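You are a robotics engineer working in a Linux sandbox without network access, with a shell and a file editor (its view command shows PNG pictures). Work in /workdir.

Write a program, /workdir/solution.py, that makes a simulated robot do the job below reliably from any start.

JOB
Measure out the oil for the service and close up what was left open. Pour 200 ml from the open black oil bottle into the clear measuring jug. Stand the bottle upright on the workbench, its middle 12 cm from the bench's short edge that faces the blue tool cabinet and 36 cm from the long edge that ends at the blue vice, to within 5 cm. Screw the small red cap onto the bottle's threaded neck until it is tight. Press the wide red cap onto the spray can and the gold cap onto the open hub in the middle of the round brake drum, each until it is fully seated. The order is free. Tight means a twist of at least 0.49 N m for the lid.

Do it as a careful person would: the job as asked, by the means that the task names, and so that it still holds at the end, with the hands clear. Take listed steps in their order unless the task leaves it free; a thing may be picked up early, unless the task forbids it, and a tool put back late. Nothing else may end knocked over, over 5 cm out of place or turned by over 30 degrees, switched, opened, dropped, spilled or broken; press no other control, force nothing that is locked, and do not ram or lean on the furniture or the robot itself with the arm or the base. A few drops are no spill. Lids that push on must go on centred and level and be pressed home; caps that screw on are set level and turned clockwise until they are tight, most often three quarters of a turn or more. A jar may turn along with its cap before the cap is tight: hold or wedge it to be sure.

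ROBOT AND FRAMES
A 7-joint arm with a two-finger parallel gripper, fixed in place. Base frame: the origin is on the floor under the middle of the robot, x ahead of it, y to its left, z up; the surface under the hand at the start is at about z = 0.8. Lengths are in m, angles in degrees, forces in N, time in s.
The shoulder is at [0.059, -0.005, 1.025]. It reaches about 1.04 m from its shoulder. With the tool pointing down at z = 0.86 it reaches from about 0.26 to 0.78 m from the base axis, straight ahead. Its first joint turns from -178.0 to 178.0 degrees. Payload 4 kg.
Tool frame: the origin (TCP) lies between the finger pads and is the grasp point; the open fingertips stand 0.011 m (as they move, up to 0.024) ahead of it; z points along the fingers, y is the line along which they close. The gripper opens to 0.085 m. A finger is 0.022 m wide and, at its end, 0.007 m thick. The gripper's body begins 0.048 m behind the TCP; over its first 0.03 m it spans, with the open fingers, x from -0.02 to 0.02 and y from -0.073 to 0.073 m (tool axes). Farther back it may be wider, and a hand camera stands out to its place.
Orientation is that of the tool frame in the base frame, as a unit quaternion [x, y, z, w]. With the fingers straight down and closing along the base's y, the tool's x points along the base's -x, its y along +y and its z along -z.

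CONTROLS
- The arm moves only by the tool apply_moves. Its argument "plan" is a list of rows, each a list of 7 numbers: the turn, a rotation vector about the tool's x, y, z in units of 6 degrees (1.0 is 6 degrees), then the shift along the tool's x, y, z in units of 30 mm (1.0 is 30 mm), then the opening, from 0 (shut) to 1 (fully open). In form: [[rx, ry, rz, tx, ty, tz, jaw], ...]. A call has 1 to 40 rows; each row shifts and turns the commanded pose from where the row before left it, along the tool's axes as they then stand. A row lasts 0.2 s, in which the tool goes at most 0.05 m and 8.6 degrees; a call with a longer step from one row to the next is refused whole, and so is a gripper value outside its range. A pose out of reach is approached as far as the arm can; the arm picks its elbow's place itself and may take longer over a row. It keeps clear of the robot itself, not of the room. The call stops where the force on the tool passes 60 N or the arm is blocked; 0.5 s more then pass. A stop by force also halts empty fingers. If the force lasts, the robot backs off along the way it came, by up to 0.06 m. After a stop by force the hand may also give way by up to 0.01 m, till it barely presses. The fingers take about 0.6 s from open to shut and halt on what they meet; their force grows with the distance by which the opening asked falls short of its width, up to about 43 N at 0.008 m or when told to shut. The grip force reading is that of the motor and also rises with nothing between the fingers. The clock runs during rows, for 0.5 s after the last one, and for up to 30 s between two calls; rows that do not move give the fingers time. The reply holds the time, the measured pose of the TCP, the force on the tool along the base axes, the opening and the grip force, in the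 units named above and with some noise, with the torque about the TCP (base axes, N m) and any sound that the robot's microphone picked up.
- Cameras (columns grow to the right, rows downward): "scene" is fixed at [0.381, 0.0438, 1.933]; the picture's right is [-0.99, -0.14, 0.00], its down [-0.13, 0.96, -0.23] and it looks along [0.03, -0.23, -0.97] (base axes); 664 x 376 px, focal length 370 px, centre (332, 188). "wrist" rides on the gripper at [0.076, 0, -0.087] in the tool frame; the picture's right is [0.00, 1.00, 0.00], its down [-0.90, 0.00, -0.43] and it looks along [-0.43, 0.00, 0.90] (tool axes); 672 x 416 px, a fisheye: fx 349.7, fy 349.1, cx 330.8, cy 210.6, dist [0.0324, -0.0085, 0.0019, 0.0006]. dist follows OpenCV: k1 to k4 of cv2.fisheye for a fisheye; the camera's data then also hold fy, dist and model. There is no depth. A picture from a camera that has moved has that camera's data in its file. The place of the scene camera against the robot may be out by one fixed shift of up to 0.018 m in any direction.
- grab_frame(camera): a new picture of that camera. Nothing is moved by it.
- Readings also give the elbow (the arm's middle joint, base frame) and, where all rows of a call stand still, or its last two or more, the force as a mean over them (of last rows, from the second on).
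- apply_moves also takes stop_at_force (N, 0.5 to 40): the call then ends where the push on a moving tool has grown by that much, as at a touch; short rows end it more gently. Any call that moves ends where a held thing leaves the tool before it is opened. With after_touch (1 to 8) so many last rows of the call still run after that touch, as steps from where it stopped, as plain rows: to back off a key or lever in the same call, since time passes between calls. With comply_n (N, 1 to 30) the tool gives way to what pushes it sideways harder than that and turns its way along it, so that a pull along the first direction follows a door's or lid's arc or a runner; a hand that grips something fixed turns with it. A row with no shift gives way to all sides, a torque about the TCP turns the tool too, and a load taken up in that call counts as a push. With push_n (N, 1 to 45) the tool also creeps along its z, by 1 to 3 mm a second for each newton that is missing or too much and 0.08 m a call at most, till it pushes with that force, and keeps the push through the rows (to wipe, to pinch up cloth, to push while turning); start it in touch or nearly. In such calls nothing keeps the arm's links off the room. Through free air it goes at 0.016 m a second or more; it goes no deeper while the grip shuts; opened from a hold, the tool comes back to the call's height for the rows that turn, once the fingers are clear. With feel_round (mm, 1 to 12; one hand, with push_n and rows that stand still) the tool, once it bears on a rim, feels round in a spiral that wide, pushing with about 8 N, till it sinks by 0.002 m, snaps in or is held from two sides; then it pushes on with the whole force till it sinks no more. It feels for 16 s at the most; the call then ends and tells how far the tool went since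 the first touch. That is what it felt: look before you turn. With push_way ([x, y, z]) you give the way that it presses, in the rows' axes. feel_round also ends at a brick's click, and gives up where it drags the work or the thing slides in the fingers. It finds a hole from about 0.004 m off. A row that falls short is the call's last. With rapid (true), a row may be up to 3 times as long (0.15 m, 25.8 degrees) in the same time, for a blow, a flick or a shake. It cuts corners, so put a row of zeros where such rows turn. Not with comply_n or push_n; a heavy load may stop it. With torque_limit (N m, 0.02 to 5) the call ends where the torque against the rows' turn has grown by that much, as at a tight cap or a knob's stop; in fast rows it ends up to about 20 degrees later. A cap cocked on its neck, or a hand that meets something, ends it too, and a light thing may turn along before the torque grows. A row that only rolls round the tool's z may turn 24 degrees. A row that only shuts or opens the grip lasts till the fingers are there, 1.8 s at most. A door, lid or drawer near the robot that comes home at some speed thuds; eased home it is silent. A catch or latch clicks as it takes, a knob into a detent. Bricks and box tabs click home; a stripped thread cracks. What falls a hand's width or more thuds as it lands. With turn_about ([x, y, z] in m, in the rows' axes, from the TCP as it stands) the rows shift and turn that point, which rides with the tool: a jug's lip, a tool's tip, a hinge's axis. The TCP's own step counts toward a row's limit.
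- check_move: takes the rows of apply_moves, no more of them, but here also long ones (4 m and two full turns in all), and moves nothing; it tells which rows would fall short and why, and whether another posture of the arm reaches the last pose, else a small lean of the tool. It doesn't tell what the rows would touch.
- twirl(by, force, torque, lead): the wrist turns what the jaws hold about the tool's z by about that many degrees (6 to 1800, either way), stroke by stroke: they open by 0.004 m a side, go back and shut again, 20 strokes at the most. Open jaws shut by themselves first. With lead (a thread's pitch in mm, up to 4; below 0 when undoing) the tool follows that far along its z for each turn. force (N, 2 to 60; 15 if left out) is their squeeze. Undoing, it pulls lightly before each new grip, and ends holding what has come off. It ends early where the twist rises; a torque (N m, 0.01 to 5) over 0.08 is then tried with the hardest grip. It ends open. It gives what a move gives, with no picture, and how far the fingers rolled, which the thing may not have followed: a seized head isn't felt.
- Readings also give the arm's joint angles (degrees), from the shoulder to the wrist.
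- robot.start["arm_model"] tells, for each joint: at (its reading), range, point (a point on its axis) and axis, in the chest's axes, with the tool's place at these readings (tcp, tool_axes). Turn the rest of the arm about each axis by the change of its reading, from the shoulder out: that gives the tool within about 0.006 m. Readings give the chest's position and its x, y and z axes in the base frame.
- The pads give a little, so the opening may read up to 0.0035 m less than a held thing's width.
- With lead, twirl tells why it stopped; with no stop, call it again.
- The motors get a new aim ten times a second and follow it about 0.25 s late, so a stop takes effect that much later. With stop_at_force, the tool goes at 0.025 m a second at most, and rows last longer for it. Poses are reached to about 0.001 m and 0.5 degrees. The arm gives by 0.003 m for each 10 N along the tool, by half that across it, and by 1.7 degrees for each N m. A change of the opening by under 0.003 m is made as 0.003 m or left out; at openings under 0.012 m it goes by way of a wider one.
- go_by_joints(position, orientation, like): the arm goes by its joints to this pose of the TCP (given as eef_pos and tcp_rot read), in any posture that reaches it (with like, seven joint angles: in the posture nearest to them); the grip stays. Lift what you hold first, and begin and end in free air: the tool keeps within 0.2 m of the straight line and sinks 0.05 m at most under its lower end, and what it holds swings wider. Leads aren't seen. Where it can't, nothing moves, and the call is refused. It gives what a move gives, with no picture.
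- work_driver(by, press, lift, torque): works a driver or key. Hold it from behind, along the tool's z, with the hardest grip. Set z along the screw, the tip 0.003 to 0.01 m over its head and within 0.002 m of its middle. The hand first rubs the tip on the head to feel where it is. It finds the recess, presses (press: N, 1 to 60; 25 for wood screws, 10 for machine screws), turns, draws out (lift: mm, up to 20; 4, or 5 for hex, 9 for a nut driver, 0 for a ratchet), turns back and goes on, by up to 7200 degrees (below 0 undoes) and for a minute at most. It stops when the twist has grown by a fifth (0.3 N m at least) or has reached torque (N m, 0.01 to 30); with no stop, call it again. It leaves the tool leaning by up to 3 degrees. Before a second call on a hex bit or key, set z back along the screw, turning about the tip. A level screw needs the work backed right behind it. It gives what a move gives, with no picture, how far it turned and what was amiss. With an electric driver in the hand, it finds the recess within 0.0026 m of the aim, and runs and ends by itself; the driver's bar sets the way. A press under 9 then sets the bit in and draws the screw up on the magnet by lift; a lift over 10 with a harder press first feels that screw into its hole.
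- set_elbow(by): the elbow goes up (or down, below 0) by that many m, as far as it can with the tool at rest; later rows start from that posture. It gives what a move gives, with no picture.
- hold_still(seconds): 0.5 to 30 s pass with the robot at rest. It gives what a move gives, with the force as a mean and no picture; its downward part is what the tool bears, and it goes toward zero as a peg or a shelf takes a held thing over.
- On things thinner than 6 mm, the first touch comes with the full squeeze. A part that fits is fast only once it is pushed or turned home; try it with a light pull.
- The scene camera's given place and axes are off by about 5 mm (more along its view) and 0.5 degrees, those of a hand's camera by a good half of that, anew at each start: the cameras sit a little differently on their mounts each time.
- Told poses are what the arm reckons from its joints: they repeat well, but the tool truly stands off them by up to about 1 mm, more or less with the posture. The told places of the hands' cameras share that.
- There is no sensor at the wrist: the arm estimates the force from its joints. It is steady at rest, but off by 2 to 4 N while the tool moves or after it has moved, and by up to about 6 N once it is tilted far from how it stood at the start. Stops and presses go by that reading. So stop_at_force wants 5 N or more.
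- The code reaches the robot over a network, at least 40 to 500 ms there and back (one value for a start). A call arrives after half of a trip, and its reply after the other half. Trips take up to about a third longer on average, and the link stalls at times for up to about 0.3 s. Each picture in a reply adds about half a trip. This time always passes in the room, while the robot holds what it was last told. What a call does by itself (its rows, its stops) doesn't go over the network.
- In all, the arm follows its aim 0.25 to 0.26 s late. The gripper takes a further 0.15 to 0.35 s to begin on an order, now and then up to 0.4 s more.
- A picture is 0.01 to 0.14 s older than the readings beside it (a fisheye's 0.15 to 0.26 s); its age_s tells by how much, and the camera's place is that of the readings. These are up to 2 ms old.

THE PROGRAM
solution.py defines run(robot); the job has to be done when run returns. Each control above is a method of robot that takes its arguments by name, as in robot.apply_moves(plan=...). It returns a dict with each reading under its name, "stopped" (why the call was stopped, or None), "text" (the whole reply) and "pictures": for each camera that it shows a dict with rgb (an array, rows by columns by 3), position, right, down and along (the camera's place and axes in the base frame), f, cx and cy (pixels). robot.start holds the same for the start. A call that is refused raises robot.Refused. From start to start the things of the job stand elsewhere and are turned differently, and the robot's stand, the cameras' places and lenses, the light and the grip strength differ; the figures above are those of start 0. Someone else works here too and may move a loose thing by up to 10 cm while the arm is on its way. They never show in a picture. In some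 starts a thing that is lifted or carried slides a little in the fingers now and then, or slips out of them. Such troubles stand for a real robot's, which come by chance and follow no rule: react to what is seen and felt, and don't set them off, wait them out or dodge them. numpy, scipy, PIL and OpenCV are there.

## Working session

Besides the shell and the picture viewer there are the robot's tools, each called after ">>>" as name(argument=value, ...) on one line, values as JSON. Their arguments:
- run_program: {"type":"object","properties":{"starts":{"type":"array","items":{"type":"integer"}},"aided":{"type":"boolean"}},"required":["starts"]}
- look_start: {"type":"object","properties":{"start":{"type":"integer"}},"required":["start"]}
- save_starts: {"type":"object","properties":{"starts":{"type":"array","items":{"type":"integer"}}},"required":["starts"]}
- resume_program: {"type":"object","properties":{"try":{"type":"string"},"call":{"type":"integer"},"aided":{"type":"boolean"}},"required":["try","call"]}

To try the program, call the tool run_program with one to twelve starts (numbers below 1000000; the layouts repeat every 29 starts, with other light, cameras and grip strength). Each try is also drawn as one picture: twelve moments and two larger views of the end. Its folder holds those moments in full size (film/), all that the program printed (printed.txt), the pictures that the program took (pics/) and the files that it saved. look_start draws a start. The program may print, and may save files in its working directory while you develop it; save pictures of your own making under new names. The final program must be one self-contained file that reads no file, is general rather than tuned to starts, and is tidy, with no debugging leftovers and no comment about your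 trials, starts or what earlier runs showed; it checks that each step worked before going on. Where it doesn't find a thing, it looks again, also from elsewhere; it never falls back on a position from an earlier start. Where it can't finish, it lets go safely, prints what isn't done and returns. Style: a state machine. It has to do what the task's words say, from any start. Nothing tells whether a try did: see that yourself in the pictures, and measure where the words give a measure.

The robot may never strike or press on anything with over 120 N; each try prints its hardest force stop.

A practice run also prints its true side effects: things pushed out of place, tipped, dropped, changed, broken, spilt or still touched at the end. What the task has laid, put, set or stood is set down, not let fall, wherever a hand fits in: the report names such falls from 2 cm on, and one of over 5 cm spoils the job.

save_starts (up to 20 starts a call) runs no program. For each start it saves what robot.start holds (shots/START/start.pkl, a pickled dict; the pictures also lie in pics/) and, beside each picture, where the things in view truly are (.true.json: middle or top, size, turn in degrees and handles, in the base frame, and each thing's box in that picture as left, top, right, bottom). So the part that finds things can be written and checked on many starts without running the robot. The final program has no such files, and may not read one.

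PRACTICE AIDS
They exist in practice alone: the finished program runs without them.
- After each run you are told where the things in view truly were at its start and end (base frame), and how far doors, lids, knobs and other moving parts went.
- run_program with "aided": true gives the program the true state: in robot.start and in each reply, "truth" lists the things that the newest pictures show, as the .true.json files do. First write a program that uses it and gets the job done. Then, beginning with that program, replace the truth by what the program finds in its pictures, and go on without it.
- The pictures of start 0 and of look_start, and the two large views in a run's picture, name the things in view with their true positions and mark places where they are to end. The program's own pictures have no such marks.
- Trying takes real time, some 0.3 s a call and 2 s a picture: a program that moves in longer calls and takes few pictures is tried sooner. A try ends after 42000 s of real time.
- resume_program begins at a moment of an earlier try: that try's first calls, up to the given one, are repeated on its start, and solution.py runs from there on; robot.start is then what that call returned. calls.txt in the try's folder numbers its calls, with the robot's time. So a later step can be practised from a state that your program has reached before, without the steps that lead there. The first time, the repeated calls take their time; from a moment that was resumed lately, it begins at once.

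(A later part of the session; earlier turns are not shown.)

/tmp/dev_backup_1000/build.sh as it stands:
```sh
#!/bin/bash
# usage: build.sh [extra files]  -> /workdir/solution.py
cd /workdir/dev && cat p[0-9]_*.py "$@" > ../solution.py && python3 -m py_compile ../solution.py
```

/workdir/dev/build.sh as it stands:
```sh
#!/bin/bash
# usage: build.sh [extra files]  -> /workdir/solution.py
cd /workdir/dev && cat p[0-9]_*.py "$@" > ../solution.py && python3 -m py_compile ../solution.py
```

```bash
cd /workdir; sed -n 420,780p dev/p6_job.py
```

```text
            return self.take_bottle
        self.todo.remove("bottle")
        return self.choose

    def take_bottle(self):
        self.count("take " + self.duty, 14, "the bottle has been taken up too often")
        bottle = self.eye.look_at("bottle")
        poses, prices = self.goal_poses()
        grips, costs = [], []
        for pitch in (12, 20, 28, 36):
            grip = side_grip(0, pitch)
            load = as_load("bottle", undo(grip))
            onward = self.arm.price(ways_down(poses, grip), prices, skip=("bottle", "bench"), load=load, laden=range(3))
            if self.duty == "oil":
                pours = ways_to_pour(self.eye.place_of("jug"), grip)[:2]
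                onward += self.arm.price(*pours, skip=("bottle",), load=load, wanted=0.02)
            grips += [grip, side_grip(180, pitch)]
            costs += [onward + abs(pitch - 22) / 40] * 2
        if self.price_of_taking("bottle", bottle, grips, costs, 0.02) == np.inf and self.moves["bottle"] < 3:
            poses = [(bottle[0] + share * (self.goal() - bottle[0]), bottle[1] @ turn(UP, yaw))
                     for share in (0.4, 1) for yaw in range(-90, 91, 30)]
            self.shift("bottle", poses, [self.price_of_taking("bottle", pose, grips, costs, 0.02) for pose in poses])
            return self.take_bottle
        self.take("bottle", grips, costs, SIDE_HOLD, 0.02)
        return self.find_jug if self.duty == "oil" else self.stand_bottle

    def find_jug(self):
        """With the bottle upright in the hand, looks where the jug stands."""
        arm, eye = self.arm, self.eye
        grip, jug = undo(eye.held["bottle"]), eye.place_of("jug")
        paths, costs = [], []
        for azimuth in AROUND:
            for height in (0.05, 0.11, 0.17):
                for column in (125, 537):
                    p, rot = standing(grip, at(jug, height), azimuth)
                    paths.append([eye.sighting(jug + 0.04 * UP, rot, (column, 215), p[2])])
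                    costs.append(10 * height + 5 * eye.blocked(paths[-1][0], jug + 0.02 * UP, ("jug",)))
        arm.reach(paths, costs, grip[1][2], least=0.02, wanted=0.05)
        view = self.watch_load("bottle")
        moved = eye.spot("jug", view)
        if moved is None:
            raise Trouble("the jug is not where it was")
        if moved > 0.03:
            return self.find_jug
        return self.aim if self.fit_to_pour() else self.stand_bottle

    def aim(self):
        """Brings the lip over the jug, short of the tilt at which oil runs, and looks whether all is still in place."""
        arm, eye = self.arm, self.eye
        grip = undo(eye.held["bottle"])
        paths, costs, choices = ways_to_pour(eye.place_of("jug"), grip)
        self.spout = choices[arm.reach(paths, costs, grip[1][2], wanted=0.02)]
        self.watch_load("bottle")
        if self.fit_to_pour():
            self.tip(DRY_TILT)
            moved = eye.spot("jug", self.watch_load("bottle"))
            if self.fit_to_pour() and (moved or 0) < 0.012:
                return self.pour
            self.tip(0)
        self.count("aim", 6, "the bottle does not come to hang right over the jug")
        return self.find_jug

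    def pour(self):
        """Tips the bottle step by step, and meters the oil by how the load lightens while the arm is at rest."""
        arm, gauge = self.arm, Gauge(self.oil, self.oil_left)
        target, steps = OIL_WANTED - 4, 0
        try:
            self.tip(gauge.tilt_for(min(80, target - self.oil + 30)))
            gauge.advance(0, arm.reply["time"] - 0.1)
            arm.wait()
            while (missing := target - gauge.poured(self.tilt(), 1.4)) > 0 and len(gauge.rest) < 25 and steps < 20:
                was = self.tilt()
                if len(gauge.rest) >= 4 and gauge.head(was) < min(35, 2 * missing):
                    gauge.end_rest()
                    self.tip(max(was + 0.5, gauge.tilt_for(min(125, missing + 30))))
                    gauge.advance(was, arm.reply["time"] - 0.1)
                    steps += 1
                weight = arm.wait(0.7)[2]
                gauge.advance(self.tilt(), arm.reply["time"] - 0.35)
                gauge.weigh(weight)
        finally:
            gauge.end_rest()
            gauge.advance(self.tilt(), arm.reply["time"] + 0.9)
            self.oil, self.oil_left, self.oil_unread = gauge.poured(0, 0), gauge.remains(), True
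            if arm.grips():
                self.tip(0)
        return self.stand_bottle

    def stand_bottle(self):
        self.put_down("bottle", *self.goal_poses())
        return self.choose

    def check_oil(self):
        """Reads how much the jug holds; where its level can't be made out, what was metered has to do."""
        seen = self.eye.oil_in_jug() or self.eye.oil_in_jug()
        self.oil, self.oil_unread = self.oil if seen is None else seen, False
        print("The jug holds %.0f ml, as %s." % (self.oil, "metered" if seen is None else "seen"))
        if self.oil > OIL_WANTED - 8:
            self.todo.remove("oil")
        else:
            self.count("top up", 4, "the oil does not reach its mark")
        return self.choose

    # Places and ways

    def goal(self):
        return self.eye.corner[0] + self.eye.corner[1] @ GOAL_FROM_CORNER

    def goal_poses(self):
        """Poses of the bottle at and close around its goal, with their costs."""
        choices = [(offset, yaw) for offset in [np.zeros(3), *circle(0.022, 6)] for yaw in AROUND[::2]]
        return ([(self.goal() + offset, self.eye.corner[1] @ turn(UP, yaw)) for offset, yaw in choices],
                [40 * np.linalg.norm(offset) for offset, _ in choices])

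    def spare_poses(self, name):
        """Poses at free places, with their costs. Failing better, a cap may be left there with its top to the robot."""
        choices = [(place, yaw, tilt, height) for place in self.eye.free_places() for yaw in AROUND[1::2]
                   for tilt, height in [(0, 0), *HALFWAY.get(name, ())]]
        return ([raised(resting(name, place, tilt, azimuth_of(-place) + yaw), height)
                 for place, yaw, tilt, height in choices],
                [tilt / 90 * (5 + abs(yaw) / 60) + 400 * height for _, yaw, tilt, height in choices])

    def ways_onto(self, seat, grip):
        """Paths that bring the cap onto its seat, each beginning where the seat is in view."""
        cap, paths = CAPS[self.duty], []
        for azimuth in AROUND:
            home = standing(grip, at(seat, cap.home), azimuth_of(seat) + azimuth)
            over = raised(home, cap.rim - cap.home + 0.03)
            look = self.eye.sighting(at(seat, cap.rim), home[1], (331, 130), over[0][2] + 0.04)
            turns = [rolled(home, by) for by in range(50, 301, 50)] if self.duty == "small cap" else []
            paths.append([look, over, home] + turns)
        return paths

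    def taking(self, name):
        """The limits for ways_to_take: the thing and what it rests on are no obstacles, and its weight is lifted."""
        under = (CAPS[name].seat,) if self.eye.perched(name) else ()
        return {"skip": (name, "bench", *under), "load": np.array([[0, 0, 0, 0, KILOGRAMS[name]]]), "laden": (4,)}

    def price_of_taking(self, name, pose, grips, costs, back=0.0):
        return self.arm.price(ways_to_take(name, pose, grips, back), costs, **self.taking(name))

    # Steps that the states share

    def take(self, name, grips, costs, hold, back=0.0, lift=0.05):
        """Grips a thing in the best of several ways (the tool's poses about its foot), lifts it and tells which."""
        arm, eye = self.arm, self.eye
        tilt = tilt_of(eye.things[name])
        for _ in range(4):
            index = arm.reach(ways_to_take(name, eye.things[name], grips, back), costs, **self.taking(name))
            view = eye.snap()
            moved = eye.spot(name, view)
            if moved is None:
                eye.look_at(name)
            elif not eye.follow_others(name, view) and moved < 0.008:
                break
        else:
            raise Trouble("the %s does not stay in place" % name)
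        if tilt_of(eye.things[name]) != tilt:
            raise Trouble("the %s has turned over" % name)
        over, _, before, tool, _ = ways_to_take(name, eye.things[name], [grips[index]], back)[0]
        arm.trace([over])
        eye.handled.add(name)
        met = arm.touch(before, 10) or (back and arm.touch(tool, 10))
        if met and not (eye.perched(name) and np.linalg.norm(arm.p - tool[0]) < 0.008):
            raise Trouble("the hand met something on its way to the %s" % name)
        arm.grip(hold.ask)
        p, rot = chain(undo(arm.pose), eye.things[name])
        self.hold(name, (p - (p + rot @ (grips[index][0][2] * UP))[1] * LEVEL[1], rot))
        self.check_hold(name, hold)
        arm.trace([raised(arm.pose, lift)], 0.015)
        self.check_hold(name, hold)
        return index

    def shift_can(self, name, grips, costs):
        """Sets the spray can a little aside, if that makes room for the hand at a cap. Tells whether it did."""
        eye = self.eye
        if self.moves["can"] > 2 or "wide cap" in self.seated or apart(eye.place_of("can"), eye.place_of(name)) > 0.2:
            return False
        can = eye.look_at("can")
        if not self.moves["can"]:
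            self.can_stood = can[0]
        poses, prices = [(self.can_stood + offset, LEVEL) for offset in circle(0.04, 12)], []
        for pose in poses:
            eye.note("can", pose)
            prices.append(self.price_of_taking(name, eye.things[name], grips, costs))
        eye.note("can", can)
        if min(prices) < np.inf:
            self.shift("can", poses, prices)
        return min(prices) < np.inf

    def shift(self, name, poses, costs):
        """Takes a thing from above, carries it low over the bench and stands it at the best of several poses."""
        arm, start = self.arm, self.eye.things[name]
        if min(costs) == np.inf:
            raise Trouble("there is no better place for the %s" % name)
        leans = (25, 35, 50) if name == "can" else (0, 20, 35)
        grips = [top_grip(name, azimuth, lean) for lean in leans for azimuth in AROUND]
        self.moves[name] += 1
        self.take(name, grips, np.repeat(leans, len(AROUND)) / 100, HOLDS[name], lift=0.018)
        grip, paths, prices = undo(self.eye.held[name]), [], []
        now = chain(raised(arm.pose, -0.018), self.eye.held[name])
        if apart(now[0], start[0]) > 0.01:
            raise Trouble("the %s was moved" % name)
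        for pose, cost in zip(poses, costs):
            for lift in (0.018, 0.05, 0.1, 0.18):
                way = [raised(step, lift) for step in (now, *line(now, pose, count=6))] + [pose, raised(pose, 0.07)]
                paths.append([chain(step, grip) for step in way])
                prices.append(cost + 15 * lift + 3 * apart(now[0], pose[0]) + angle_between(now[1], pose[1]) / 300)
        options = arm.options(paths, prices, ("bench",), here=True, wanted=0.02, least=0.004)
        if not options:
            raise Trouble("no way found to set the %s aside" % name)
        *way, down, clear = paths[options[0][1]]
        arm.trace(way, 0.015, 5)
        self.set_down(name, down)
        arm.trace([clear], 0.02)

    def count(self, move, most, complaint):
        """Keeps a move from being repeated without end."""
        self.moves[move] += 1
        if self.moves[move] > most:
            raise Trouble(complaint)

    def check_hold(self, name, hold):
        if not self.arm.grips() or abs(self.arm.width - hold.width) > 0.005:
            raise Trouble("the fingers don't hold the %s" % name)

    def hold(self, name, pose):
        self.eye.forget(name)
        self.eye.held = {name: pose}
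        self.arm.load = as_load(name, pose)

    def let_go(self):
        self.arm.grip(OPEN)
        self.eye.held, self.eye.dangles, self.arm.load = {}, False, NO_LOAD

    def watch_load(self, name):
        """Looks whether the load has slid in the fingers. Gives the view, with the load masked out."""
        view = self.eye.snap()
        if not self.arm.grips():
            raise Trouble("the %s has left the fingers" % name)
        self.hold(name, self.eye.refit_load(name, view))
        return self.eye.past_load(view)

    def unload(self, name):
        """Sets the load down right below if it hangs low over a vacant place, and else at a free place."""
        arm, eye = self.arm, self.eye
        eye.follow_others(name, self.watch_load(name))
        if not eye.dangles:
            arm.withdraw(0.02)
        pose = chain(arm.pose, eye.held[name])
        rest = settled(name, pose)
        balls = as_load(name, rest)
        vacant = eye.on_bench(rest[0][:2], 0.035) and self.room.gap(balls[:, :3], balls[:, 3], ("bench",)) > 0
        if vacant and pose[0][2] < rest[0][2] + 0.08 and angle_between(pose[1], rest[1]) < 25:
            self.set_down(name, chain(rest, undo(eye.held[name])))
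        else:
            arm.rise(0.04)
            self.put_down(name, *self.spare_poses(name))

    def put_down(self, name, poses, costs):
        """Carries the load to the best of several poses, sets it down there and takes the hand away."""
        arm, eye = self.arm, self.eye
        for _ in range(3):
            before = eye.held[name]
            index = arm.reach(ways_down(poses, undo(before)), costs, None if name in CAPS else before[1][:, 2],
                              skip=("bench",), laden=range(3))
            if name in CAPS:
                break
            if not eye.follow_others(name, self.watch_load(name)) and angle_between(before[1], eye.held[name][1]) < 3:
                break
        path = ways_down([poses[index]], undo(eye.held[name]))[0]
        if 1 < slant(poses[index]) < 89:
            arm.trace([path[2]], 0.02)
            arm.wait()
            eye.note(name, resting(name, poses[index][0], 0, 0))
            self.let_go()
        else:
            self.set_down(name, path[2])
        arm.trace([backed(arm.pose, 0.02), path[-1]], 0.02)

    def set_down(self, name, down):
        """Lowers the load until the bench bears it, and lets go."""
        arm, doubt = self.arm, 0.045 if self.eye.dangles else 0.015
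        arm.trace([raised(down, min(arm.p[2] - down[0][2], 0.05))], 0.02)
        if not arm.touch(raised(down, -doubt), 7) or arm.p[2] > down[0][2] + doubt:
            raise Trouble("the %s does not come to stand" % name)
        self.eye.note(name, settled(name, chain(arm.pose, self.eye.held[name])))
        self.let_go()

    def lower_onto_seat(self, home):
        """Lowers the cap toward the tool's pose at which it is home. Tells whether it has gone over its seat.

        On the hub's rim the gold cap feels round. That would rock the bottle, so the small cap taps about instead.
        """
        arm, name, cap = self.arm, self.duty, CAPS[self.duty]
        for aside in TAPS if name == "small cap" else TAPS[:1]:
            aim = home[0] + aside, home[1]
            arm.trace([raised(aim, cap.rim - cap.home + 0.008)], 0.02)
            if not arm.touch(raised(aim, -0.009), 7, 0.0025):
                return False
            if name == "gold cap" and arm.p[2] > home[0][2] + cap.short and "snap" not in arm.sounds:
                arm.press(10, 5, feel_round=6)
            self.check_hold(name, HOLDS[name])
            if arm.p[2] < home[0][2] + cap.short + 0.003 or "snap" in arm.sounds:
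                return True
        return False

    def fit_to_pour(self):
        """Whether the fingers are still well on the bottle's flat sides."""
        place = undo(self.eye.held["bottle"])[0]
        return abs(place[0]) < 0.036 and place[2] < SIDE_HOLD.low + 0.016 and self.arm.width > SIDE_HOLD.width - 0.002

    def tilt(self):
        return slant(chain(self.arm.pose, self.eye.held["bottle"]))

    def tip(self, end):
        """Tips the bottle to this tilt, along the way that keeps its lip over the jug."""
        start, grip = self.tilt(), undo(self.eye.held["bottle"])
        tilts = np.linspace(start, end, 2 + int(abs(end - start) / 5))[1:]
        self.arm.trace([chain(tipped(*self.spout, tilt), grip) for tilt in tilts], 0.045, 8)

    def twist(self, by, **options):
        """Turns the tool clockwise about the vertical and gives the torque against that."""
        self.arm.follow([(self.arm.p, turn(UP, -by) @ self.arm.rot)], 0.004, 0.51 * abs(by), **options)
        return self.arm.reply["torque"][2]

    def tighten(self, snug, vice_axes):
        """Bears down on the bottle, its foot against the vice, and turns its cap. Tells whether that came tight.

        The torque's reading errs anew after every move, so means are compared: in free air, and under load.
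        """
        arm, free = self.arm, self.arm.pose
        toward, along, _ = vice_axes.T
        slack = []
        for _ in range(3):
            self.twist(-6)
            slack += [self.twist(2) for _ in range(3)]
        arm.trace([raised((snug[0] - 0.006 * toward, snug[1]), 0.008), raised(snug, 0.004)], 0.004)
        push = float(np.clip(0.55 * arm.reply["grasp_force"], 14, 22))
        arm.press(push, 8)
        cap, lean = arm.p - 0.008 * UP, turn(along, -4)
        jammed = cap + lean @ (arm.p - cap) + 0.002 * toward - 0.004 * along, lean @ arm.rot
        arm.follow([jammed], 0.004, 2, push_n=push)
        readings, most = [], 0.0
        while len(readings) < 20 and most < TIGHT_TORQUE + 0.22:
            readings.append(self.twist(2, push_n=push) - np.mean(slack))
            most = max(most, sum(readings[-5:]) / 5)
        upright = leaning(facing(arm.rot), 0)
        arm.withdraw(0.012)
        arm.trace([(free[0], upright)], 0.006, 2)
        return most > TIGHT_TORQUE + 0.09


def run(robot):
    Job(robot).run()
```

```bash
cd /workdir; cat dev/p1_geometry.py dev/p2_motion.py
```

```text
"""Service job at the workbench: measure out 200 ml of oil, stand the bottle at its place, fit three caps.

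The job is a state machine (class Job, at the end). Below it lie a motion layer (Kinematics, Room, Arm), a vision
layer that fits each thing's outline to the hand camera's pictures (View, Shape, Chart, Eye) and a model of the
pour (Gauge). A pose is a pair (place, axes). Lengths are in m, angles in degrees, joint angles in radians.
"""
from collections import Counter, namedtuple
from copy import copy
from itertools import product

import cv2
import numpy as np
from scipy import ndimage, optimize
from scipy.spatial.transform import Rotation

UP = np.array([0.0, 0.0, 1.0])
LEVEL = np.eye(3)
BENCH_Z = 0.8


class Trouble(Exception):
    """A step did not work out; the state machine decides how to go on."""


# ---------------------------------------------------------------------------------------------------- geometry

def unit(v):
    v = np.asarray(v, float)
    return v / np.linalg.norm(v, axis=-1, keepdims=True)


def turn(axis, degrees):
    return Rotation.from_rotvec(unit(axis) * np.radians(degrees)).as_matrix()


def heading(azimuth):
    return np.array([np.cos(np.radians(azimuth)), np.sin(np.radians(azimuth)), 0.0])


def azimuth_of(v):
    return float(np.degrees(np.arctan2(v[1], v[0])))


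def at(xy, height):
    """The point that lies this high over the bench."""
    return np.array([xy[0], xy[1], BENCH_Z + height])


def leaning(azimuth, lean):
    """Tool axes with the fingers leaning from straight down toward the azimuth, the camera on that side."""
    return turn(UP, azimuth) @ turn([0, 1, 0], -lean) @ np.diag([1.0, -1.0, -1.0])


def facing(rot):
    """The azimuth that leaning() takes for these tool axes."""
    return azimuth_of(rot[:, 1]) + 90


def wrapped(degrees, period=360):
    return (degrees + period / 2) % period - period / 2


def angle_between(a, b):
    return float(np.degrees(Rotation.from_matrix(a.T @ b).magnitude()))


def chain(outer, inner):
    """A pose (place, axes) that is given in the frame of another pose."""
    return outer[0] + outer[1] @ inner[0], outer[1] @ inner[1]


def undo(pose):
    return -pose[1].T @ pose[0], pose[1].T


def raised(pose, by):
    return pose[0] + by * UP, pose[1]


def backed(pose, by):
    return pose[0] - by * pose[1][:, 2], pose[1]


def rolled(pose, by):
    return pose[0], pose[1] @ turn(UP, by)


def slant(pose):
    """The angle between a pose's z axis and that of its frame."""
    return float(np.degrees(np.arccos(np.clip(pose[1][2, 2], -1, 1))))


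def apart(a, b):
    """The level distance of two places."""
    return float(np.linalg.norm(np.asarray(a)[:2] - np.asarray(b)[:2]))


def line(start, end, step=0.03, swing=6.0, count=None):
    """Evenly spaced poses from one pose (left out) to another."""
    (p0, r0), (p1, r1) = start, end
    spin = Rotation.from_matrix(r0.T @ r1).as_rotvec()
    n = count or max(1, int(np.ceil(max(np.linalg.norm(p1 - p0) / step, np.degrees(np.linalg.norm(spin)) / swing))))
    return [(p0 + (p1 - p0) * k / n, r0 @ Rotation.from_rotvec(spin * k / n).as_matrix()) for k in range(1, n + 1)]


def circle(radius, count=72):
    a = np.linspace(0, 2 * np.pi, count, endpoint=False)
    return radius * np.stack([np.cos(a), np.sin(a), 0 * a], 1)


# ------------------------------------------------------------------------------------------------------ motion

def mirrored(balls):
    return [(x, s * y, z, r) for x, y, z, r in balls for s in ((1, -1) if y else (1,))]


# The hand as balls (x, y, z, radius) in the tool frame. A load's balls also have their kilograms.
FINGER_BALLS = np.array(mirrored([(0, 0.046, 0.002, 0.011), (0, 0.048, -0.018, 0.013)]))
HAND_BALLS = np.array(mirrored([
    (0, 0.055, -0.045, 0.02), (0, 0.055, -0.075, 0.02), (0, 0.05, -0.1, 0.018), (0, 0.02, -0.078, 0.028),
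    (0, 0, -0.115, 0.04), (0, 0, -0.15, 0.04), (0, 0, -0.19, 0.04), (0, 0, -0.23, 0.042), (0, 0, -0.27, 0.047),
    (0.083, 0, -0.104, 0.022), (0.062, 0.03, -0.156, 0.025), (0.062, 0, -0.156, 0.025),
    (-0.038, 0, -0.105, 0.022), (-0.038, 0, -0.125, 0.022)]))
NO_LOAD = np.zeros((0, 5))
# The post on the robot's stand, and the head that it carries.
POST_XY, POST_RADIUS = np.array([-0.04, 0.17]), 0.025
HEAD_AT, HEAD_RADIUS = np.array([-0.04, 0.17, 1.5]), 0.075
# The arm's kilograms, lumped at elbow, wrist and TCP, and the kg m that the shoulder holds up.
ARM_MASSES, SHOULDER_BEARS = np.array([1.83, 2.2, 1.2]), 3.6


def placed(balls, tcp, tool):
    """The centres of the tool frame's balls at each of a batch of poses."""
    return tcp[:, None] + balls[:, :3] @ tool.transpose(0, 2, 1)


def post_gap(centres, radii):
    """Least distance of the balls from the post, its head, and the unseen room behind the robot."""
    post = np.linalg.norm(centres[..., :2] - POST_XY, axis=-1) - POST_RADIUS
    head = np.linalg.norm(centres - HEAD_AT, axis=-1) - HEAD_RADIUS
    return np.minimum(np.minimum(post, head) - radii, centres[..., 0] + 0.25).min(-1, initial=1)


class Kinematics:
    """Forward and inverse kinematics for whole batches of postures."""

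    def __init__(self, start):
        model = start["arm_model"]
        axes, origin = np.array(start["chest axes"]).T, np.array(start["chest position"])
        self.rest = np.radians(model["at"])
        self.low, self.high = np.radians(model["range"]).T
        self.points = np.array(model["point"]) @ axes.T + origin
        self.axes = unit(np.array(model["axis"]) @ axes.T)
        self.tcp = axes @ np.array(model["tcp"]) + origin
        self.tool = Rotation.from_matrix(axes @ np.array(model["tool_axes"]).T).as_matrix()
        self.cross = np.array([np.cross(np.eye(3), a) for a in self.axes])

    def forward(self, q):
        """TCP, tool axes, joint points and joint axes of each posture."""
        change = np.atleast_2d(q) - self.rest
        rot, shift = np.tile(np.eye(3), (len(change), 1, 1)), np.zeros((len(change), 3))
        points, axes = np.empty((2, len(change), 7, 3))
        for i, k in enumerate(self.cross):
            points[:, i], axes[:, i] = rot @ self.points[i] + shift, rot @ self.axes[i]
            a = change[:, i, None, None]
            rot = rot @ (np.eye(3) + np.sin(a) * k + (1 - np.cos(a)) * (k @ k))
            shift = points[:, i] - rot @ self.points[i]
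        return rot @ self.tcp + shift, rot @ self.tool, points, axes

    def inverse(self, p, rot, q, rounds=40):
        """Postures that reach the poses with the elbow swung as in the seeds q, and whether each one does."""
        q = np.array(np.atleast_2d(q), float)
        swing = q[:, 2].copy()
        for k in range(rounds + 1):
            tcp, tool, points, axes = self.forward(q)
            spin = Rotation.from_matrix(rot @ tool.transpose(0, 2, 1)).as_rotvec()
            error = np.concatenate([p - tcp, 0.3 * spin], 1)
            if k == rounds:
                return q, np.linalg.norm(error, axis=1) < 0.001
            jac = np.concatenate([np.cross(axes, tcp[:, None] - points), 0.3 * axes], 2).transpose(0, 2, 1)
            damping = (1e-4 + 0.05 * (error ** 2).sum(1))[:, None, None] * np.eye(6)
            inverse = np.linalg.solve(jac @ jac.transpose(0, 2, 1) + damping, jac).transpose(0, 2, 1)
            step = (inverse @ error[..., None])[..., 0]
            if k < rounds - 4:
                ease = np.maximum(0, self.low + 0.3 - q) - np.maximum(0, q - self.high + 0.3)
                ease[:, 2] += 0.3 * (swing - q[:, 2])
                step += ease - (inverse @ (jac @ ease[..., None]))[..., 0]
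            step /= np.maximum(1, np.abs(step).max(1) / 0.4)[:, None]
            q = np.clip(q + step, self.low + 0.04, self.high - 0.04)

    def in_reach(self, p, rot):
        """Whether the wrist's middle lies within the arm's length of the shoulder at these poses."""
        shoulder, elbow, wrist = self.points[[1, 3, 5]]
        length = np.linalg.norm(elbow - shoulder) + np.linalg.norm(wrist - elbow)
        return np.linalg.norm(p + rot @ ((wrist - self.tcp) @ self.tool) - shoulder, axis=-1) < length + 0.01

    def strain(self, q):
        """How awkward postures are: joints near their ends, the elbow swung out or behind the shoulder."""
        near = np.maximum(0, 0.35 - np.minimum(q - self.low, self.high - q))
        return 12 * (near ** 2).sum(-1) + 0.5 * q[..., 2] ** 2 + np.minimum(0, q[..., 1] + 0.3) ** 2

    def seeds(self, p):
        facing = np.arctan2(p[1], p[0] - self.points[0, 0])
        wrists = [(0, 0.9, 0, 0), (0, -0.7, 0, 0), (0, 0.9, 2, 0), (0, 0.9, -2, 0)]
        wrists += [(s * 1.5, b * 1.2, -s * b * 1.2, s * b * 0.6) for s in (1, -1) for b in (1, -1)]
        return np.array([[facing + aside + 0.7 * q3, 0.5, q3, 1.7, q5, q6, q7]
                         for q5, q6, q7, aside in wrists for q3 in (0, 0.7, -0.7)])


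class Room:
    """What the arm has to keep clear of: upright things of known shape, and mapped clutter of known height."""

    def __init__(self):
        self.things = {}
        self.layers = []

    def put(self, name, *posts):
        """Each post is (end, other end, radius, height): a rounded upright slab on the bench."""
        self.things[name] = posts

    def gap(self, centres, radii, skip=()):
        """Least distance of the balls (last axis) from the bench and from what stands on it."""
        xy, z = centres[..., :2], centres[..., 2]
        walls = [(grid.read(distance, xy), height) for grid, distance, height in self.layers]
        for name, posts in self.things.items():
            for a, b, radius, height in posts if name not in skip else ():
                along = np.clip((xy - a) @ (b - a) / max((b - a) @ (b - a), 1e-9), 0, 1)
                walls.append((np.linalg.norm(xy - a - along[..., None] * (b - a), axis=-1) - radius, height))
        least = z - (0 if "bench" in skip else BENCH_Z)
        for aside, height in walls:
            above = z - BENCH_Z - height
            outside = np.hypot(np.maximum(aside, 0), np.maximum(above, 0))
            least = np.minimum(least, outside + np.minimum(np.maximum(aside, above), 0))
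        return (least - radii).min(-1, initial=1)


class Arm:
    """Plans and makes moves, and keeps the newest readings."""

    def __init__(self, robot, room):
        self.robot, self.room = robot, room
        self.kin = Kinematics(robot.start)
        self.reply = robot.start
        self.sounds = ""
        self.jaw = 1.0
        self.load = NO_LOAD
        self.random = np.random.default_rng(0)

    @property
    def p(self):
        return np.array(self.reply["eef_pos"])

    @property
    def rot(self):
        return Rotation.from_quat(self.reply["tcp_rot"]).as_matrix()

    @property
    def pose(self):
        return self.p, self.rot

    @property
    def q(self):
        return np.radians(self.reply["joint angles"])

    @property
    def width(self):
        return self.reply["gripper_width"]

    def grips(self):
        """Whether something is squeezed between the fingers."""
        return self.reply["grasp_force"] > 4 and self.width > 0.012

    # Planning

    def hand_gap(self, tcp, tool, skip, load):
        """Least distance of the hand and its load from the room. Only fingers and load may skip the bench."""
        parts = (HAND_BALLS, set(skip) - {"bench"}), (FINGER_BALLS, skip), (load, skip)
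        return np.min([self.room.gap(placed(balls, tcp, tool), balls[..., 3], free) for balls, free in parts], 0)

    def arm_gap(self, q, skip, load):
        """Least distance of the arm from the room, of arm, hand and load from the robot itself, and from sagging."""
        tcp, tool, points, _ = self.kin.forward(q)
        share = np.linspace(0, 1, 7)[:, None]
        upper = points[:, 1, None] * (1 - share) + points[:, 3, None] * share
        lower = points[:, 3, None] * (1 - share) + points[:, 5, None] * share
        links = np.concatenate([upper[:, 2:], lower], 1)
        trunk = np.concatenate([upper[:, :5], points[:, 1, None] - np.outer([0.08, 0.16, 0.24], UP)], 1)
        gaps = [self.room.gap(links, 0.06, set(skip) - {"bench"}), post_gap(links, 0.06)]
        for balls in (HAND_BALLS, FINGER_BALLS, load):
            centres = placed(balls, tcp, tool)
            own = np.linalg.norm(centres[:, :, None] - trunk[:, None], axis=-1).min(2) - balls[..., 3] - 0.065
            gaps += [own.min(1, initial=1), post_gap(centres, balls[..., 3])]
        masses = np.concatenate([ARM_MASSES, load[:, 4]])
        levers = np.concatenate([points[:, [3, 5]], tcp[:, None], placed(load, tcp, tool)], 1) - points[:, 1, None]
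        gaps.append((SHOULDER_BEARS - np.linalg.norm(masses @ levers[..., :2], axis=1)) / masses.sum())
        return np.min(gaps, 0)

    def clearance(self, q):
        return np.minimum(self.hand_gap(*self.kin.forward(q)[:2], (), self.load), self.arm_gap(q, (), self.load))

    def postures(self, places, axes):
        """All postures found for each pose: their joint angles and the index of their pose."""
        seeds = np.array([self.kin.seeds(p) for p in places])
        index = np.repeat(np.arange(len(places)), seeds.shape[1])
        q, reached = self.kin.inverse(places[index], axes[index], seeds.reshape(-1, 7))
        fresh = np.zeros(len(q), bool)
        fresh[np.unique(np.column_stack([index, np.round(q * 2)]), axis=0, return_index=True)[1]] = True
        return q[reached & fresh], index[reached & fresh]

    def options(self, paths, costs=0.0, skip=(), load=None, laden=range(99), here=False, wanted=0.03, least=0.008):
        """Ways to follow equally long paths of poses, best first: (cost, index of the path, first posture).

        The load is in the hand at the poses that laden names. With here, all begin in the arm's present posture.
        """
        places, axes = (np.array([[pose[part] for pose in path] for path in paths]) for part in (0, 1))
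        loads = [(self.load if load is None else load) if k in laden else NO_LOAD for k in range(len(paths[0]))]
        gap = np.min([self.hand_gap(places[:, k], axes[:, k], skip, balls) for k, balls in enumerate(loads)], 0)
        index = np.flatnonzero((gap > least) & self.kin.in_reach(places, axes).all(1))
        q = np.tile(self.q, (len(index), 1))
        if len(index) and not here:
            q, among = self.postures(places[index, 0], axes[index, 0])
            index = index[among]
        first, strain, gap = q, np.zeros(len(q)), gap[index]
        for k, balls in enumerate(loads):
            if not len(q):
                return []
            after, reached = self.kin.inverse(places[index, k], axes[index, k], q, 10)
            gap = np.minimum(gap, self.arm_gap(after, skip, balls))
            strain = np.maximum(strain, self.kin.strain(after))
            good = reached & (gap > least) & (np.abs(after - q).max(1) < 1.0)
            q, index, first, strain, gap = after[good], index[good], first[good], strain[good], gap[good]
        cost = strain + 2 * (np.maximum(0, wanted - gap) / wanted) ** 2 + 0.08 * np.abs(first - self.q).sum(1)
        cost += np.broadcast_to(costs, len(paths))[index]
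        return [(cost[i], index[i], first[i]) for i in np.argsort(cost) if cost[i] < np.inf]

    def price(self, paths, costs=0.0, **limits):
        """The cost of the best way to follow one of these paths."""
        return min((option[0] for option in self.options(paths, costs, **limits)), default=np.inf)

    def route(self, goal, upright=None):
        """Postures to pass on the way to a goal. An upright axis of the tool frame stays near the vertical."""
        start = self.q
        share = np.linspace(0, 1, 25)[:, None, None]
        ends = self.clearance(np.array([start, goal])) - 0.003

        def passable(near, far, gap):
            q = (near * (1 - share) + far * share).reshape(-1, 7)
            tcp, tool = self.kin.forward(q)[:2]
            away = np.linalg.norm(tcp - self.kin.forward(near)[0], axis=1)
            good = self.clearance(q) > np.minimum(0.035, gap + 0.15 * away)
            if upright is not None:
                good &= (tool @ upright)[:, 2] > np.cos(np.radians(28))
            return good.reshape(len(share), -1).all(0)

        half = ((start + goal) / 2)[None]
        if passable(start, half, ends[0])[0] and passable(goal, half, ends[1])[0]:
            return [goal]
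        for spread in (0.2, 0.35, 0.5, 0.7, 1.0):
            mix = self.random.uniform(0, 1, (300, 1))
            vias = start * mix + goal * (1 - mix) + self.random.normal(0, spread, (300, 7)) * [1, 1, 0.3, 1, 1, 1, 1]
            vias = np.clip(vias, self.kin.low + 0.15, self.kin.high - 0.15)
            vias = vias[self.clearance(vias) > 0.04]
            for end, gap in zip((start, goal), ends):
                vias = vias[passable(end, vias, gap)] if len(vias) else vias
            if len(vias):
                length = np.linalg.norm(vias - start, axis=1) + np.linalg.norm(vias - goal, axis=1)
                return [vias[np.argmin(length + self.kin.strain(vias))], goal]
        return None

    def hops(self, start, end):
        """A straight way in joint space, cut into pieces along which the tool goes nearly straight."""
        tcp = self.kin.forward(np.linspace(start, end, 9))[0]
        if np.linalg.norm(tcp - np.linspace(tcp[0], tcp[-1], 9), axis=1).max() < 0.04:
            return [end]
        return self.hops(start, (start + end) / 2) + self.hops((start + end) / 2, end)

    # Moving

    def call(self, control, **arguments):
        """Works one of the robot's controls. Tells whether it ran to its end."""
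        self.reply = control(**arguments)
        self.sounds += "".join(text for text in self.reply["text"].splitlines() if text.startswith("heard"))
        return not self.reply["stopped"]

    def travel(self, goal, upright=None):
        """Goes to a posture by the joints. Tells whether it got there."""
        way = self.route(goal, upright)
        if way is None:
            return False
        for a, b in zip([self.q] + way, way):
            for q in self.hops(a, b):
                tcp, tool = self.kin.forward(q)[:2]
                try:
                    arrived = self.call(self.robot.go_by_joints, position=tcp[0].tolist(), like=np.degrees(q).tolist(),
                                        orientation=Rotation.from_matrix(tool[0]).as_quat().tolist())
                except self.robot.Refused:
                    return False
                if not arrived:
                    raise Trouble("the arm was stopped on its way: " + self.reply["stopped"])
        return True

    def rise(self, by):
        """Lifts the hand straight up, if it can."""
        path = [raised(self.pose, by * share) for share in (0.5, 1)]
        if self.options([path], here=True, least=min(0, self.clearance(self.q[None])[0]) - 0.005):
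            self.trace(path, 0.02)

    def reach(self, paths, costs=0.0, upright=None, **limits):
        """Goes to the beginning of the best of several paths and tells which one that is."""
        options = self.options(paths, costs, **limits)
        for count in (2, 4, 8, 16) if options else ():
            for _, index, q in options[:count]:
                if self.travel(q, upright):
                    return index
            self.rise(0.06)
        raise Trouble("no way found for the arm")

    def follow(self, poses, step, swing, **options):
        """Straight moves through these poses. Tells whether the tool got to the last."""
        poses = [pose for a, b in zip([self.pose] + poses, poses) for pose in line(a, b, step, swing)]
        rows = []
        for (p0, r0), (p1, r1) in zip([self.pose] + poses, poses):
            spin = Rotation.from_matrix(r0.T @ r1).as_rotvec(degrees=True)
            rows.append([*(spin / 6).tolist(), *(r0.T @ (p1 - p0) / 0.03).tolist(), self.jaw])
        for k in range(0, len(rows), 40):
            p, rot = poses[k:k + 40][-1]
            if not self.call(self.robot.apply_moves, plan=rows[k:k + 40], **options):
                return False
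            if np.linalg.norm(self.p - p) > 0.025 or angle_between(self.rot, rot) > 6:
                return False
        return True

    def trace(self, poses, step=0.03, swing=6.0):
        if not self.follow(poses, step, swing):
            raise Trouble("a move fell short: %s" % (self.reply["stopped"] or "out of reach"))

    def withdraw(self, by):
        """Takes the push off the tool, which has given way to it, and lifts it."""
        clear = raised(self.pose, by)
        self.follow([clear], 0.02, 6)
        self.trace([clear], 0.02)

    def touch(self, pose, force, step=0.005):
        """Creeps toward a pose until something is felt. Tells whether something was."""
        return not self.follow([pose], step, 3, stop_at_force=force)

    def press(self, force, rows, **options):
        """Pushes down with a force. The arm gives way inward as it does, and is led that way so as not to shove."""
        way = unit(-UP - 0.25 * heading(azimuth_of(self.p))) if not options else -UP
        self.call(self.robot.apply_moves, plan=[[0, 0, 0, 0, 0, 0, self.jaw]] * rows, push_n=force,
                  push_way=(way @ self.rot).tolist(), **options)

    def roll(self, turns, **options):
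        """Turns the tool about its own axis, clockwise from above, by so many degrees a row."""
        if not self.call(self.robot.apply_moves, plan=[[0, 0, by / 6, 0, 0, 0, self.jaw] for by in turns], **options):
            raise Trouble("a turn was stopped: " + self.reply["stopped"])

    def grip(self, width):
        self.jaw = float(np.clip(width / 0.085, 0, 1))
        self.call(self.robot.apply_moves, plan=[[0, 0, 0, 0, 0, 0, self.jaw]])

    def wait(self, seconds=0.5):
        """Rests, and gives the mean force on the tool."""
        self.call(self.robot.hold_still, seconds=seconds)
        return np.array(self.reply["mean force"])
```

```bash
cd /workdir; dev/build.sh && awk 'length>120{print FILENAME": "FNR": "length}' solution.py; wc solution.py; cat dev/p5_eye.py
```

```text
  2086  12576 104587 solution.py
# --------------------------------------------------------------------------------------------------------- eye

# What takes up room around each thing's foot: (x, y of one end, x, y of the other, radius, height).
BULK = {
    "small cap": [(0, 0, 0, 0, 0.02, 0.022)],
    "wide cap": [(0, 0, 0, 0, 0.033, 0.046)],
    "gold cap": [(0, 0, 0, 0, 0.028, 0.03)],
    "drum": [(0, 0, 0, 0, 0.094, 0.049), (0, 0, 0, 0, 0.068, 0.068)],
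    "can": [(0, 0, 0, 0, 0.033, 0.145), (0, 0, 0, 0, 0.015, 0.161)],
    "jug": [(0, 0, 0, 0, 0.06, 0.145), (-0.06, 0, 0.09, 0, 0.013, 0.145)],
    "bottle": [(-0.032, 0, 0.032, 0, 0.029, 0.175), (0, 0, 0, 0, 0.022, 0.226)],
    "vice": [(0, -0.02, 0, 0.02, 0.065, 0.015), (-0.04, -0.06, -0.04, 0.06, 0.025, 0.015),
             (0.04, -0.06, 0.04, 0.06, 0.025, 0.015), (-0.045, -0.02, -0.045, 0.02, 0.02, 0.07),
             (-0.02, 0, 0.09, 0, 0.042, 0.1), (0.057, -0.05, 0.057, 0.05, 0.035, 0.127),
             (0.13, -0.07, 0.13, 0.07, 0.015, 0.1)],
}
# What a cap goes on, the height of that seat's top and of the cap's foot when it is on, the push that sets it, and
# how far short of home it may stop unpressed. A cap that stops higher stands cocked, or on the seat's rim.
Cap = namedtuple("Cap", "seat rim home push short")
CAPS = {"gold cap": Cap("drum", 0.068, 0.060, 24, 0.0027), "wide cap": Cap("can", 0.161, 0.130, 14, 0.004),
        "small cap": Cap("bottle", 0.223, 0.205, 18, 0.004)}
LOOSE = ("drum", "bottle", "jug", "can", "wide cap", "gold cap", "small cap")
CLUTTER_HEIGHT = 0.08
AROUND = range(-165, 181, 15)
# The camera's places for a survey: distance from the base axis, azimuth from the bench's middle, height, lean.
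SURVEY = ((0.43, -22, 0.55, -18), (0.43, 22, 0.55, -18), (0.53, 24, 0.52, -3), (0.66, 15, 0.5, 4),
          (0.66, -15, 0.5, 4), (0.53, -24, 0.52, -3))


class Eye:
    """Takes pictures, and keeps track of where the things are and of what the hand holds."""

    def __init__(self, robot, arm, room):
        self.robot, self.arm, self.room = robot, arm, room
        self.lens = Lens(robot.start["pictures"]["wrist"])
        scene = robot.start["pictures"]["scene"]
        place, along = np.array(scene["position"]), np.array(scene["along"])
        self.middle = place + along * (BENCH_Z - place[2]) / along[2]
        self.mount, self.tint, self.corner = np.zeros(6), None, None
        self.bare = None
        self.things, self.held, self.dangles = {}, {}, False
        self.handled = set()

    def place_of(self, name):
        if name not in self.things:
            raise Trouble("the %s has not been found" % name)
        return self.things[name][0]

    def note(self, name, pose):
        self.things[name] = pose
        foot, rot = pose
        if tilt_of(pose):
            shape, middle = SHAPES[name], middle_of(name, pose)
            top = middle[2] - BENCH_Z + shape.radius
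            self.room.put(name, (middle[:2], middle[:2], np.hypot(shape.radius, shape.height / 2), top))
            return
        self.room.put(name, *[((foot + rot @ [x0, y0, 0])[:2], (foot + rot @ [x1, y1, 0])[:2], radius,
                               foot[2] - BENCH_Z + height) for x0, y0, x1, y1, radius, height in BULK[name]])

    def forget(self, name):
        self.things.pop(name, None)
        self.room.things.pop(name, None)

    def may_have_fallen(self, name):
        return name in CAPS and name in self.handled

    def tilts(self, name):
        """How a thing may rest, apart from upside down: a red cap that has fallen may lie on its side."""
        return (0, 90) if self.may_have_fallen(name) and name != "gold cap" else (0,)

    def perched(self, name):
        """Whether a cap rests on something other than the bench."""
        return name in CAPS and name in self.things and \
            middle_of(name, self.things[name])[2] > BENCH_Z + SHAPES[name].radius + 0.012

    def snap(self):
        """A new view, taken at rest."""
        self.arm.wait()
        view = View(self.robot.grab_frame(camera="wrist")["pictures"]["wrist"], self.arm.width, self.mount)
        if self.tint is not None:
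            view.balance(self.tint)
        return view

    def past_load(self, view):
        for name, pose in self.held.items():
            view.hide(SHAPES[name], chain(self.arm.pose, pose))
        return view

    def refit_load(self, name, view):
        """How the load sits in the hand (its pose in the tool frame), seeing that it may have slid on the pads."""
        held, whole = self.held[name], copy(view)
        whole.free = np.ones_like(view.free)
        if name != "bottle":
            return self.refit_cap(name, held, whole)
        if slant(held) < 140:
            return self.refit_bottle(held, whole)
        cap = chain(held, CAP_ON_BOTTLE)
        place, rot = self.refit_cap("small cap", cap, whole)
        return chain((place, rot if angle_between(rot, cap[1]) > 6 else cap[1]), undo(CAP_ON_BOTTLE))

    def refit_cap(self, name, held, view):
        """Fits a cap between the fingers. The more it is seen end-on, the clearer a tilt has to show to be believed."""
        tool, shape = self.arm.pose, SHAPES[name]
        parts, rims = shape.parts, [TOP_RIMS[name]] if name in TOP_RIMS else []
        if name == "wide cap":
            squeeze = LEVEL + ((self.arm.width - 0.002) / 0.0634 - 1) * np.outer(held[1][1], held[1][1])
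            parts, rims = [parts[0] @ squeeze], [rims[0] @ squeeze]
        shape = Shape(shape.sure, shape.height, parts, rims, colour=None if name == "gold cap" else shape.colour)
        guesses = [chain(tool, (held[0] + 0.006 * way[[0, 2, 1]], held[1])) for way in (np.zeros(3), *circle(1, 6))]
        found = [best_fit(shape, [view], guesses, np.array([0.006, 0.001, 0.006, 0.3, spin, 0]), tool[1])
                 for spin in (0.5, 7)]
        end_on = (180 - slant(held)) / 300
        pose, quality = found[found[1][1] > (1.1 + end_on) * found[0][1]]
        return chain(undo(tool), pose) if quality > 0.75 * shape.sure else held

    def refit_bottle(self, held, view):
        """Fits the bottle in a grip from its end: first roughly to softened edges, from many guesses, then finely.

        Where it doesn't show and the jaws have closed in, it has slid down and dangles by its neck.
        """
        tool, shape, soft = self.arm.pose, BOTTLE_IN_HAND, copy(view)
        soft.edges = 3 * cv2.GaussianBlur(view.edges, (0, 0), 4)
        spread = np.array([0.01, 0.001, 0.01, 0.3, 6, 0])
        slid = [chain(tool, chain((np.zeros(3), turn([0, 1, 0], swing)), (held[0] - sunk * held[1][:, 2], held[1])))
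                for swing in range(-20, 21, 10) for sunk in (-0.01, 0.005, 0.02, 0.035, 0.05)]
        found = []
        for guesses, reach in (([chain(tool, held)], 0.3), ([chain(tool, held)], 1), (slid, 1)):
            rough = best_fit(shape, [soft], guesses, reach * spread, tool[1])[0]
            found.append(best_fit(shape, [view], [rough], spread / 5, tool[1]))
        pose, quality = max(found, key=lambda result: result[1])
        self.dangles = quality <= shape.sure and self.arm.width < 0.052
        if self.dangles:
            pose = backed(tool, 0.028)[0] - 0.195 * UP, turn(UP, facing(tool[1]))
        return chain(undo(tool), pose) if quality > shape.sure or self.dangles else held

    def on_bench(self, xy, margin=0.0):
        inside = ((xy - self.corner[0][:2]) @ self.corner[1][:2, :2] < -margin).all(-1)
        return inside & (np.linalg.norm(xy, axis=-1) < 1.08)

    def vacant(self, xy, name):
        """Where on the bench a thing might stand, given the others."""
        room = Room()
        room.things = {other: self.room.things[other] for other in self.things if not self.perched(other)}
        points = np.concatenate([xy, np.full(xy.shape[:-1] + (1,), BENCH_Z + 0.012)], -1)
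        return self.on_bench(xy, 0.012) & (room.gap(points[..., None, :], 0, (name, "bench")) > 0.012)

    def survey(self, names, swing=0.0):
        """Looks over the whole bench from above and notes where these things are. Gives those that it missed."""
        if self.corner is None:
            self.room.put("unknown", (self.middle[:2], self.middle[:2], 2.0, 0.225))
        views = []
        for reach, aside, height, lean in SURVEY:
            choices = [(out, down, inward, roll) for out in (0, 0.06) for down in (0, 0.07) for inward in (0, 0.5)
                       for roll in (0, 25, -25)]
            poses = []
            for out, down, inward, roll in choices:
                azimuth = azimuth_of(self.middle) + swing + aside * (1 - inward)
                place = at((reach + out) * heading(azimuth), height - down)
                poses.append([camera_pose(place, azimuth + roll, lean - 90 * out)])
            self.arm.reach(poses, np.abs(choices) @ [8, 8, 2, 0.02])
            views.append(self.snap())
        if self.corner is None:
            views.append(View(self.robot.start["pictures"]["wrist"]))
            self.mount, self.tint = find_mount(views), bench_tint(views)
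            for view in views:
                view.correct(self.mount)
                view.balance(self.tint)
        chart = Chart(views, 0.6 * heading(azimuth_of(self.middle)), 0.6)
        if self.corner is None:
            self.find_bench(chart)
            self.room.things.pop("unknown")
        known = dict(self.things)
        for name in names:
            self.forget(name)
        for name in names:
            pose, quality = locate(name, chart, lambda xy: self.vacant(xy, name), self.tilts(name))
            if quality > SHAPES[name].sure:
                self.note(name, self.with_handle(views, pose) if name == "jug" else pose)
        missed = [name for name in names if name not in self.things]
        for name in set(missed) & set(known):
            self.note(name, known[name])
        astray = [name for name in missed if self.may_have_fallen(name) and self.look_around(name)]
        self.map_clutter(chart)
        return [name for name in missed if not any(name in (cap, CAPS[cap].seat) for cap in astray)]

    def find_bench(self, chart):
        """Finds the vice, then the two edges that meet at it. The corner's x axis points out over the short edge."""
        vice, quality = locate("vice", chart, lambda xy: np.linalg.norm(xy, axis=-1) < 0.9)
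        guess = vice[0] + vice[1] @ [0.065, 0.11, 0], vice[1]
        corner, sharp = best_fit(SHAPES["corner"], chart.views, [guess], level_spread(0.03, 3))
        if quality < SHAPES["vice"].sure or sharp < SHAPES["corner"].sure:
            raise Trouble("the bench's corner with the vice was not found")
        self.corner = corner
        self.note("vice", fit(SHAPES["vice"], chart.views, (vice[0], corner[1]), level_spread(0.004))[0])

    @staticmethod
    def with_handle(views, jug):
        poses = [(jug[0], turn(UP, yaw)) for yaw in range(0, 360, 30)]
        return best_fit(SHAPES["handle"], views, poses, level_spread(0, 16))[0]

    def map_clutter(self, chart):
        """Whatever is neither bench nor flat blue cloth nor a known thing is taken as something to keep clear of."""
        for view in chart.views:
            for name, pose in self.things.items():
                view.hide(SHAPES[name], pose, 5)
        (bench, count), (cloth, _) = chart.layer("bench", 0.012), chart.layer("blue", 0.012)
        xy = chart.grid.points(0)[..., :2]
        odd = (bench + cloth < 0.25 * count) & self.on_bench(xy, 0.02)
        odd = cv2.morphologyEx(np.uint8(odd), cv2.MORPH_OPEN, np.ones((7, 7)))
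        distance = (ndimage.distance_transform_edt(1 - odd) - ndimage.distance_transform_edt(odd)) * chart.grid.cell
        self.room.layers = [(chart.grid, distance, CLUTTER_HEIGHT)] if odd.any() else []
        self.bare = chart.grid, ndimage.distance_transform_edt(cloth < 0.5 * count + 0.1) * chart.grid.cell

    def free_places(self):
        """The roomiest places on the bare bench within easy reach."""
        grid, bare = self.bare
        points = grid.points(0.02)
        xy, reach = points[..., :2], np.linalg.norm(points[..., :2], axis=-1)
        room = np.minimum(bare, self.room.gap(points[..., None, :], 0, ("bench",)))
        room = np.where(self.on_bench(xy, 0.08) & (reach > 0.35) & (reach < 0.68), room, -1)
        for _ in range(4):
            place = grid.peak(room)[0]
            room[np.linalg.norm(xy - place, axis=-1) < 0.08] = -1
            yield at(place, 0)

    def spot(self, name, view, tilts=()):
        """Finds a thing at or near its last known place. Gives how far it has moved, or None."""
        shape, before = SHAPES[name], self.things[name]

        def nearby(xy):
            return self.vacant(xy, name) & (np.linalg.norm(xy - before[0][:2], axis=-1) < 0.15)

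        spin = 6 if name == "bottle" or tilt_of(before) == 90 else 0
        pose, quality = best_fit(shape, [view], [before], level_spread(0.006, spin))
        other, better = locate(name, Chart([view], before[0], 0.22), nearby, tilts or (tilt_of(before),))
        if better > quality + (0.01 if tilt_of(other) == 90 else 0.05):
            pose, quality = (self.with_handle([view], other) if name == "jug" else other), better
        if quality < shape.sure:
            return None
        self.note(name, pose)
        return apart(pose[0], before[0])

    def follow_others(self, name, view):
        """Finds anew the other things that should show in a view and don't. Tells whether any has moved."""
        moved = []
        for other, pose in list(self.things.items()):
            shape = SHAPES[other]
            if other in LOOSE and other != name and shape.outline(view, pose)[3].mean() > 0.75 \
                    and not self.blocked(self.arm.pose, middle_of(other, pose), (other,)) \
                    and fit(shape, [view], pose, level_spread(0.004), 3)[1] < 0.65 * shape.sure:
                moved.append(self.spot(other, view) or 0)
        return max(moved, default=0) > 0.008

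    def sighting(self, target, rot, pixel, tcp_z):
        """The tool's pose with these axes and at this height from which a point shows at a pixel."""
        ray = rot @ CAMERA_AXES.T @ self.lens.ray(pixel)
        lens = rot @ CAMERA_AT
        return target + ray * (tcp_z + lens[2] - target[2]) / min(ray[2], -0.05) - lens, rot

    def blocked(self, pose, target, skip):
        """Whether something stands between the camera and a point."""
        sight = np.linspace(pose[0] + pose[1] @ CAMERA_AT, target, 12)[:-1]
        return bool(self.room.gap(sight, 0.02, skip) < 0)

    def face(self, name, distance, steep, aside=0.0):
        """Takes the empty hand to where it has a good view of a thing, and gives that view."""
        foot = self.place_of(name)
        target = middle_of(name, self.things[name])
        choices = [(swing, lift) for swing in range(-150, 181, 30) for lift in (0, 15, 30) if steep + lift <= 100]
        poses, costs = [], []
        for swing, lift in choices:
            azimuth, lean = azimuth_of(foot) + swing, 90 - steep - lift
            poses.append([camera_pose(target - distance * leaning(azimuth, lean)[:, 2], azimuth, lean - 8)])
            costs.append(abs(swing - aside) / 90 + lift / 20 + 5 * self.blocked(poses[-1][0], target, (name,)))
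        self.arm.reach(poses, costs, least=0.03, wanted=0.07)
        return self.snap()

    def look_at(self, name):
        """Goes and finds a thing anew, if need be from several sides."""
        for distance, aside in ((0.33, 0), (0.4, 50), (0.45, -50)):
            view = self.face(name, distance, 70, aside)
            if self.spot(name, view, self.tilts(name)) is not None:
                pose = self.things[name]
                if self.may_have_fallen(name) and tilt_of(pose) != 90 and not self.perched(name):
                    self.note(name, resting(name, middle_of(name, pose), 180 * shows_hollow(name, view, pose), 0))
                    self.spot(name, view)
                self.follow_others(name, view)
                return self.things[name]
        raise Trouble("the %s is not where it was" % name)

    def look_around(self, name):
        """Looks for a cap that may have fallen onto its seat, or against it. Tells whether it is there."""
        seat = CAPS[name].seat
        views = [self.face(seat, 0.2 + SHAPES[seat].height / 2, 60, aside) for aside in (0, 90, -90)]
        pose, quality = locate_astray(name, views, self.place_of(seat), SHAPES[seat].height + 0.04)
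        if quality > SHAPES[name].sure:
            self.note(name, pose)
            if self.on_seat(name):
                self.note(name, (at(middle_of(name, pose), CAPS[name].home), LEVEL))
        return quality > SHAPES[name].sure

    def on_seat(self, name):
        """Whether a cap sits level and centred on its seat."""
        pose, home = self.things[name], (at(self.place_of(CAPS[name].seat), CAPS[name].home), LEVEL)
        return is_level(pose) and np.linalg.norm(middle_of(name, pose) - middle_of(name, home)) < 0.008

    def oil_in_jug(self):
        """Reads the oil's level from close by, from side after side until three readings agree. None if none do."""
        jug = self.look_at("jug")[0]
        target, readings, taken = jug + 0.03 * UP, [], []
        choices = [(distance, azimuth) for distance in (0.19, 0.23, 0.28) for azimuth in AROUND]
        poses = [[camera_pose(target - distance * leaning(azimuth, 45)[:, 2], azimuth, 25)]
                 for distance, azimuth in choices]
        costs = [25 * distance + 9 * self.blocked(pose, jug + 0.045 * heading(azimuth + 180), ("jug",))
                 for (distance, azimuth), (pose,) in zip(choices, poses)]
        for _ in range(6):
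            stale = [sum(3 * max(0, 1 - abs(wrapped(azimuth - other)) / 40) for other in taken)
                     for _, azimuth in choices]
            taken.append(choices[self.arm.reach(poses, np.add(costs, stale), least=0.025, wanted=0.04)][1])
            readings.append(read_oil(self.snap(), jug))
            known = np.sort([reading for reading in readings if reading is not None])
            if len(known) > 2 and min(known[2:] - known[:-2]) < 9:
                return float(known[np.argmin(known[2:] - known[:-2]):][:3].mean())
        return None
```

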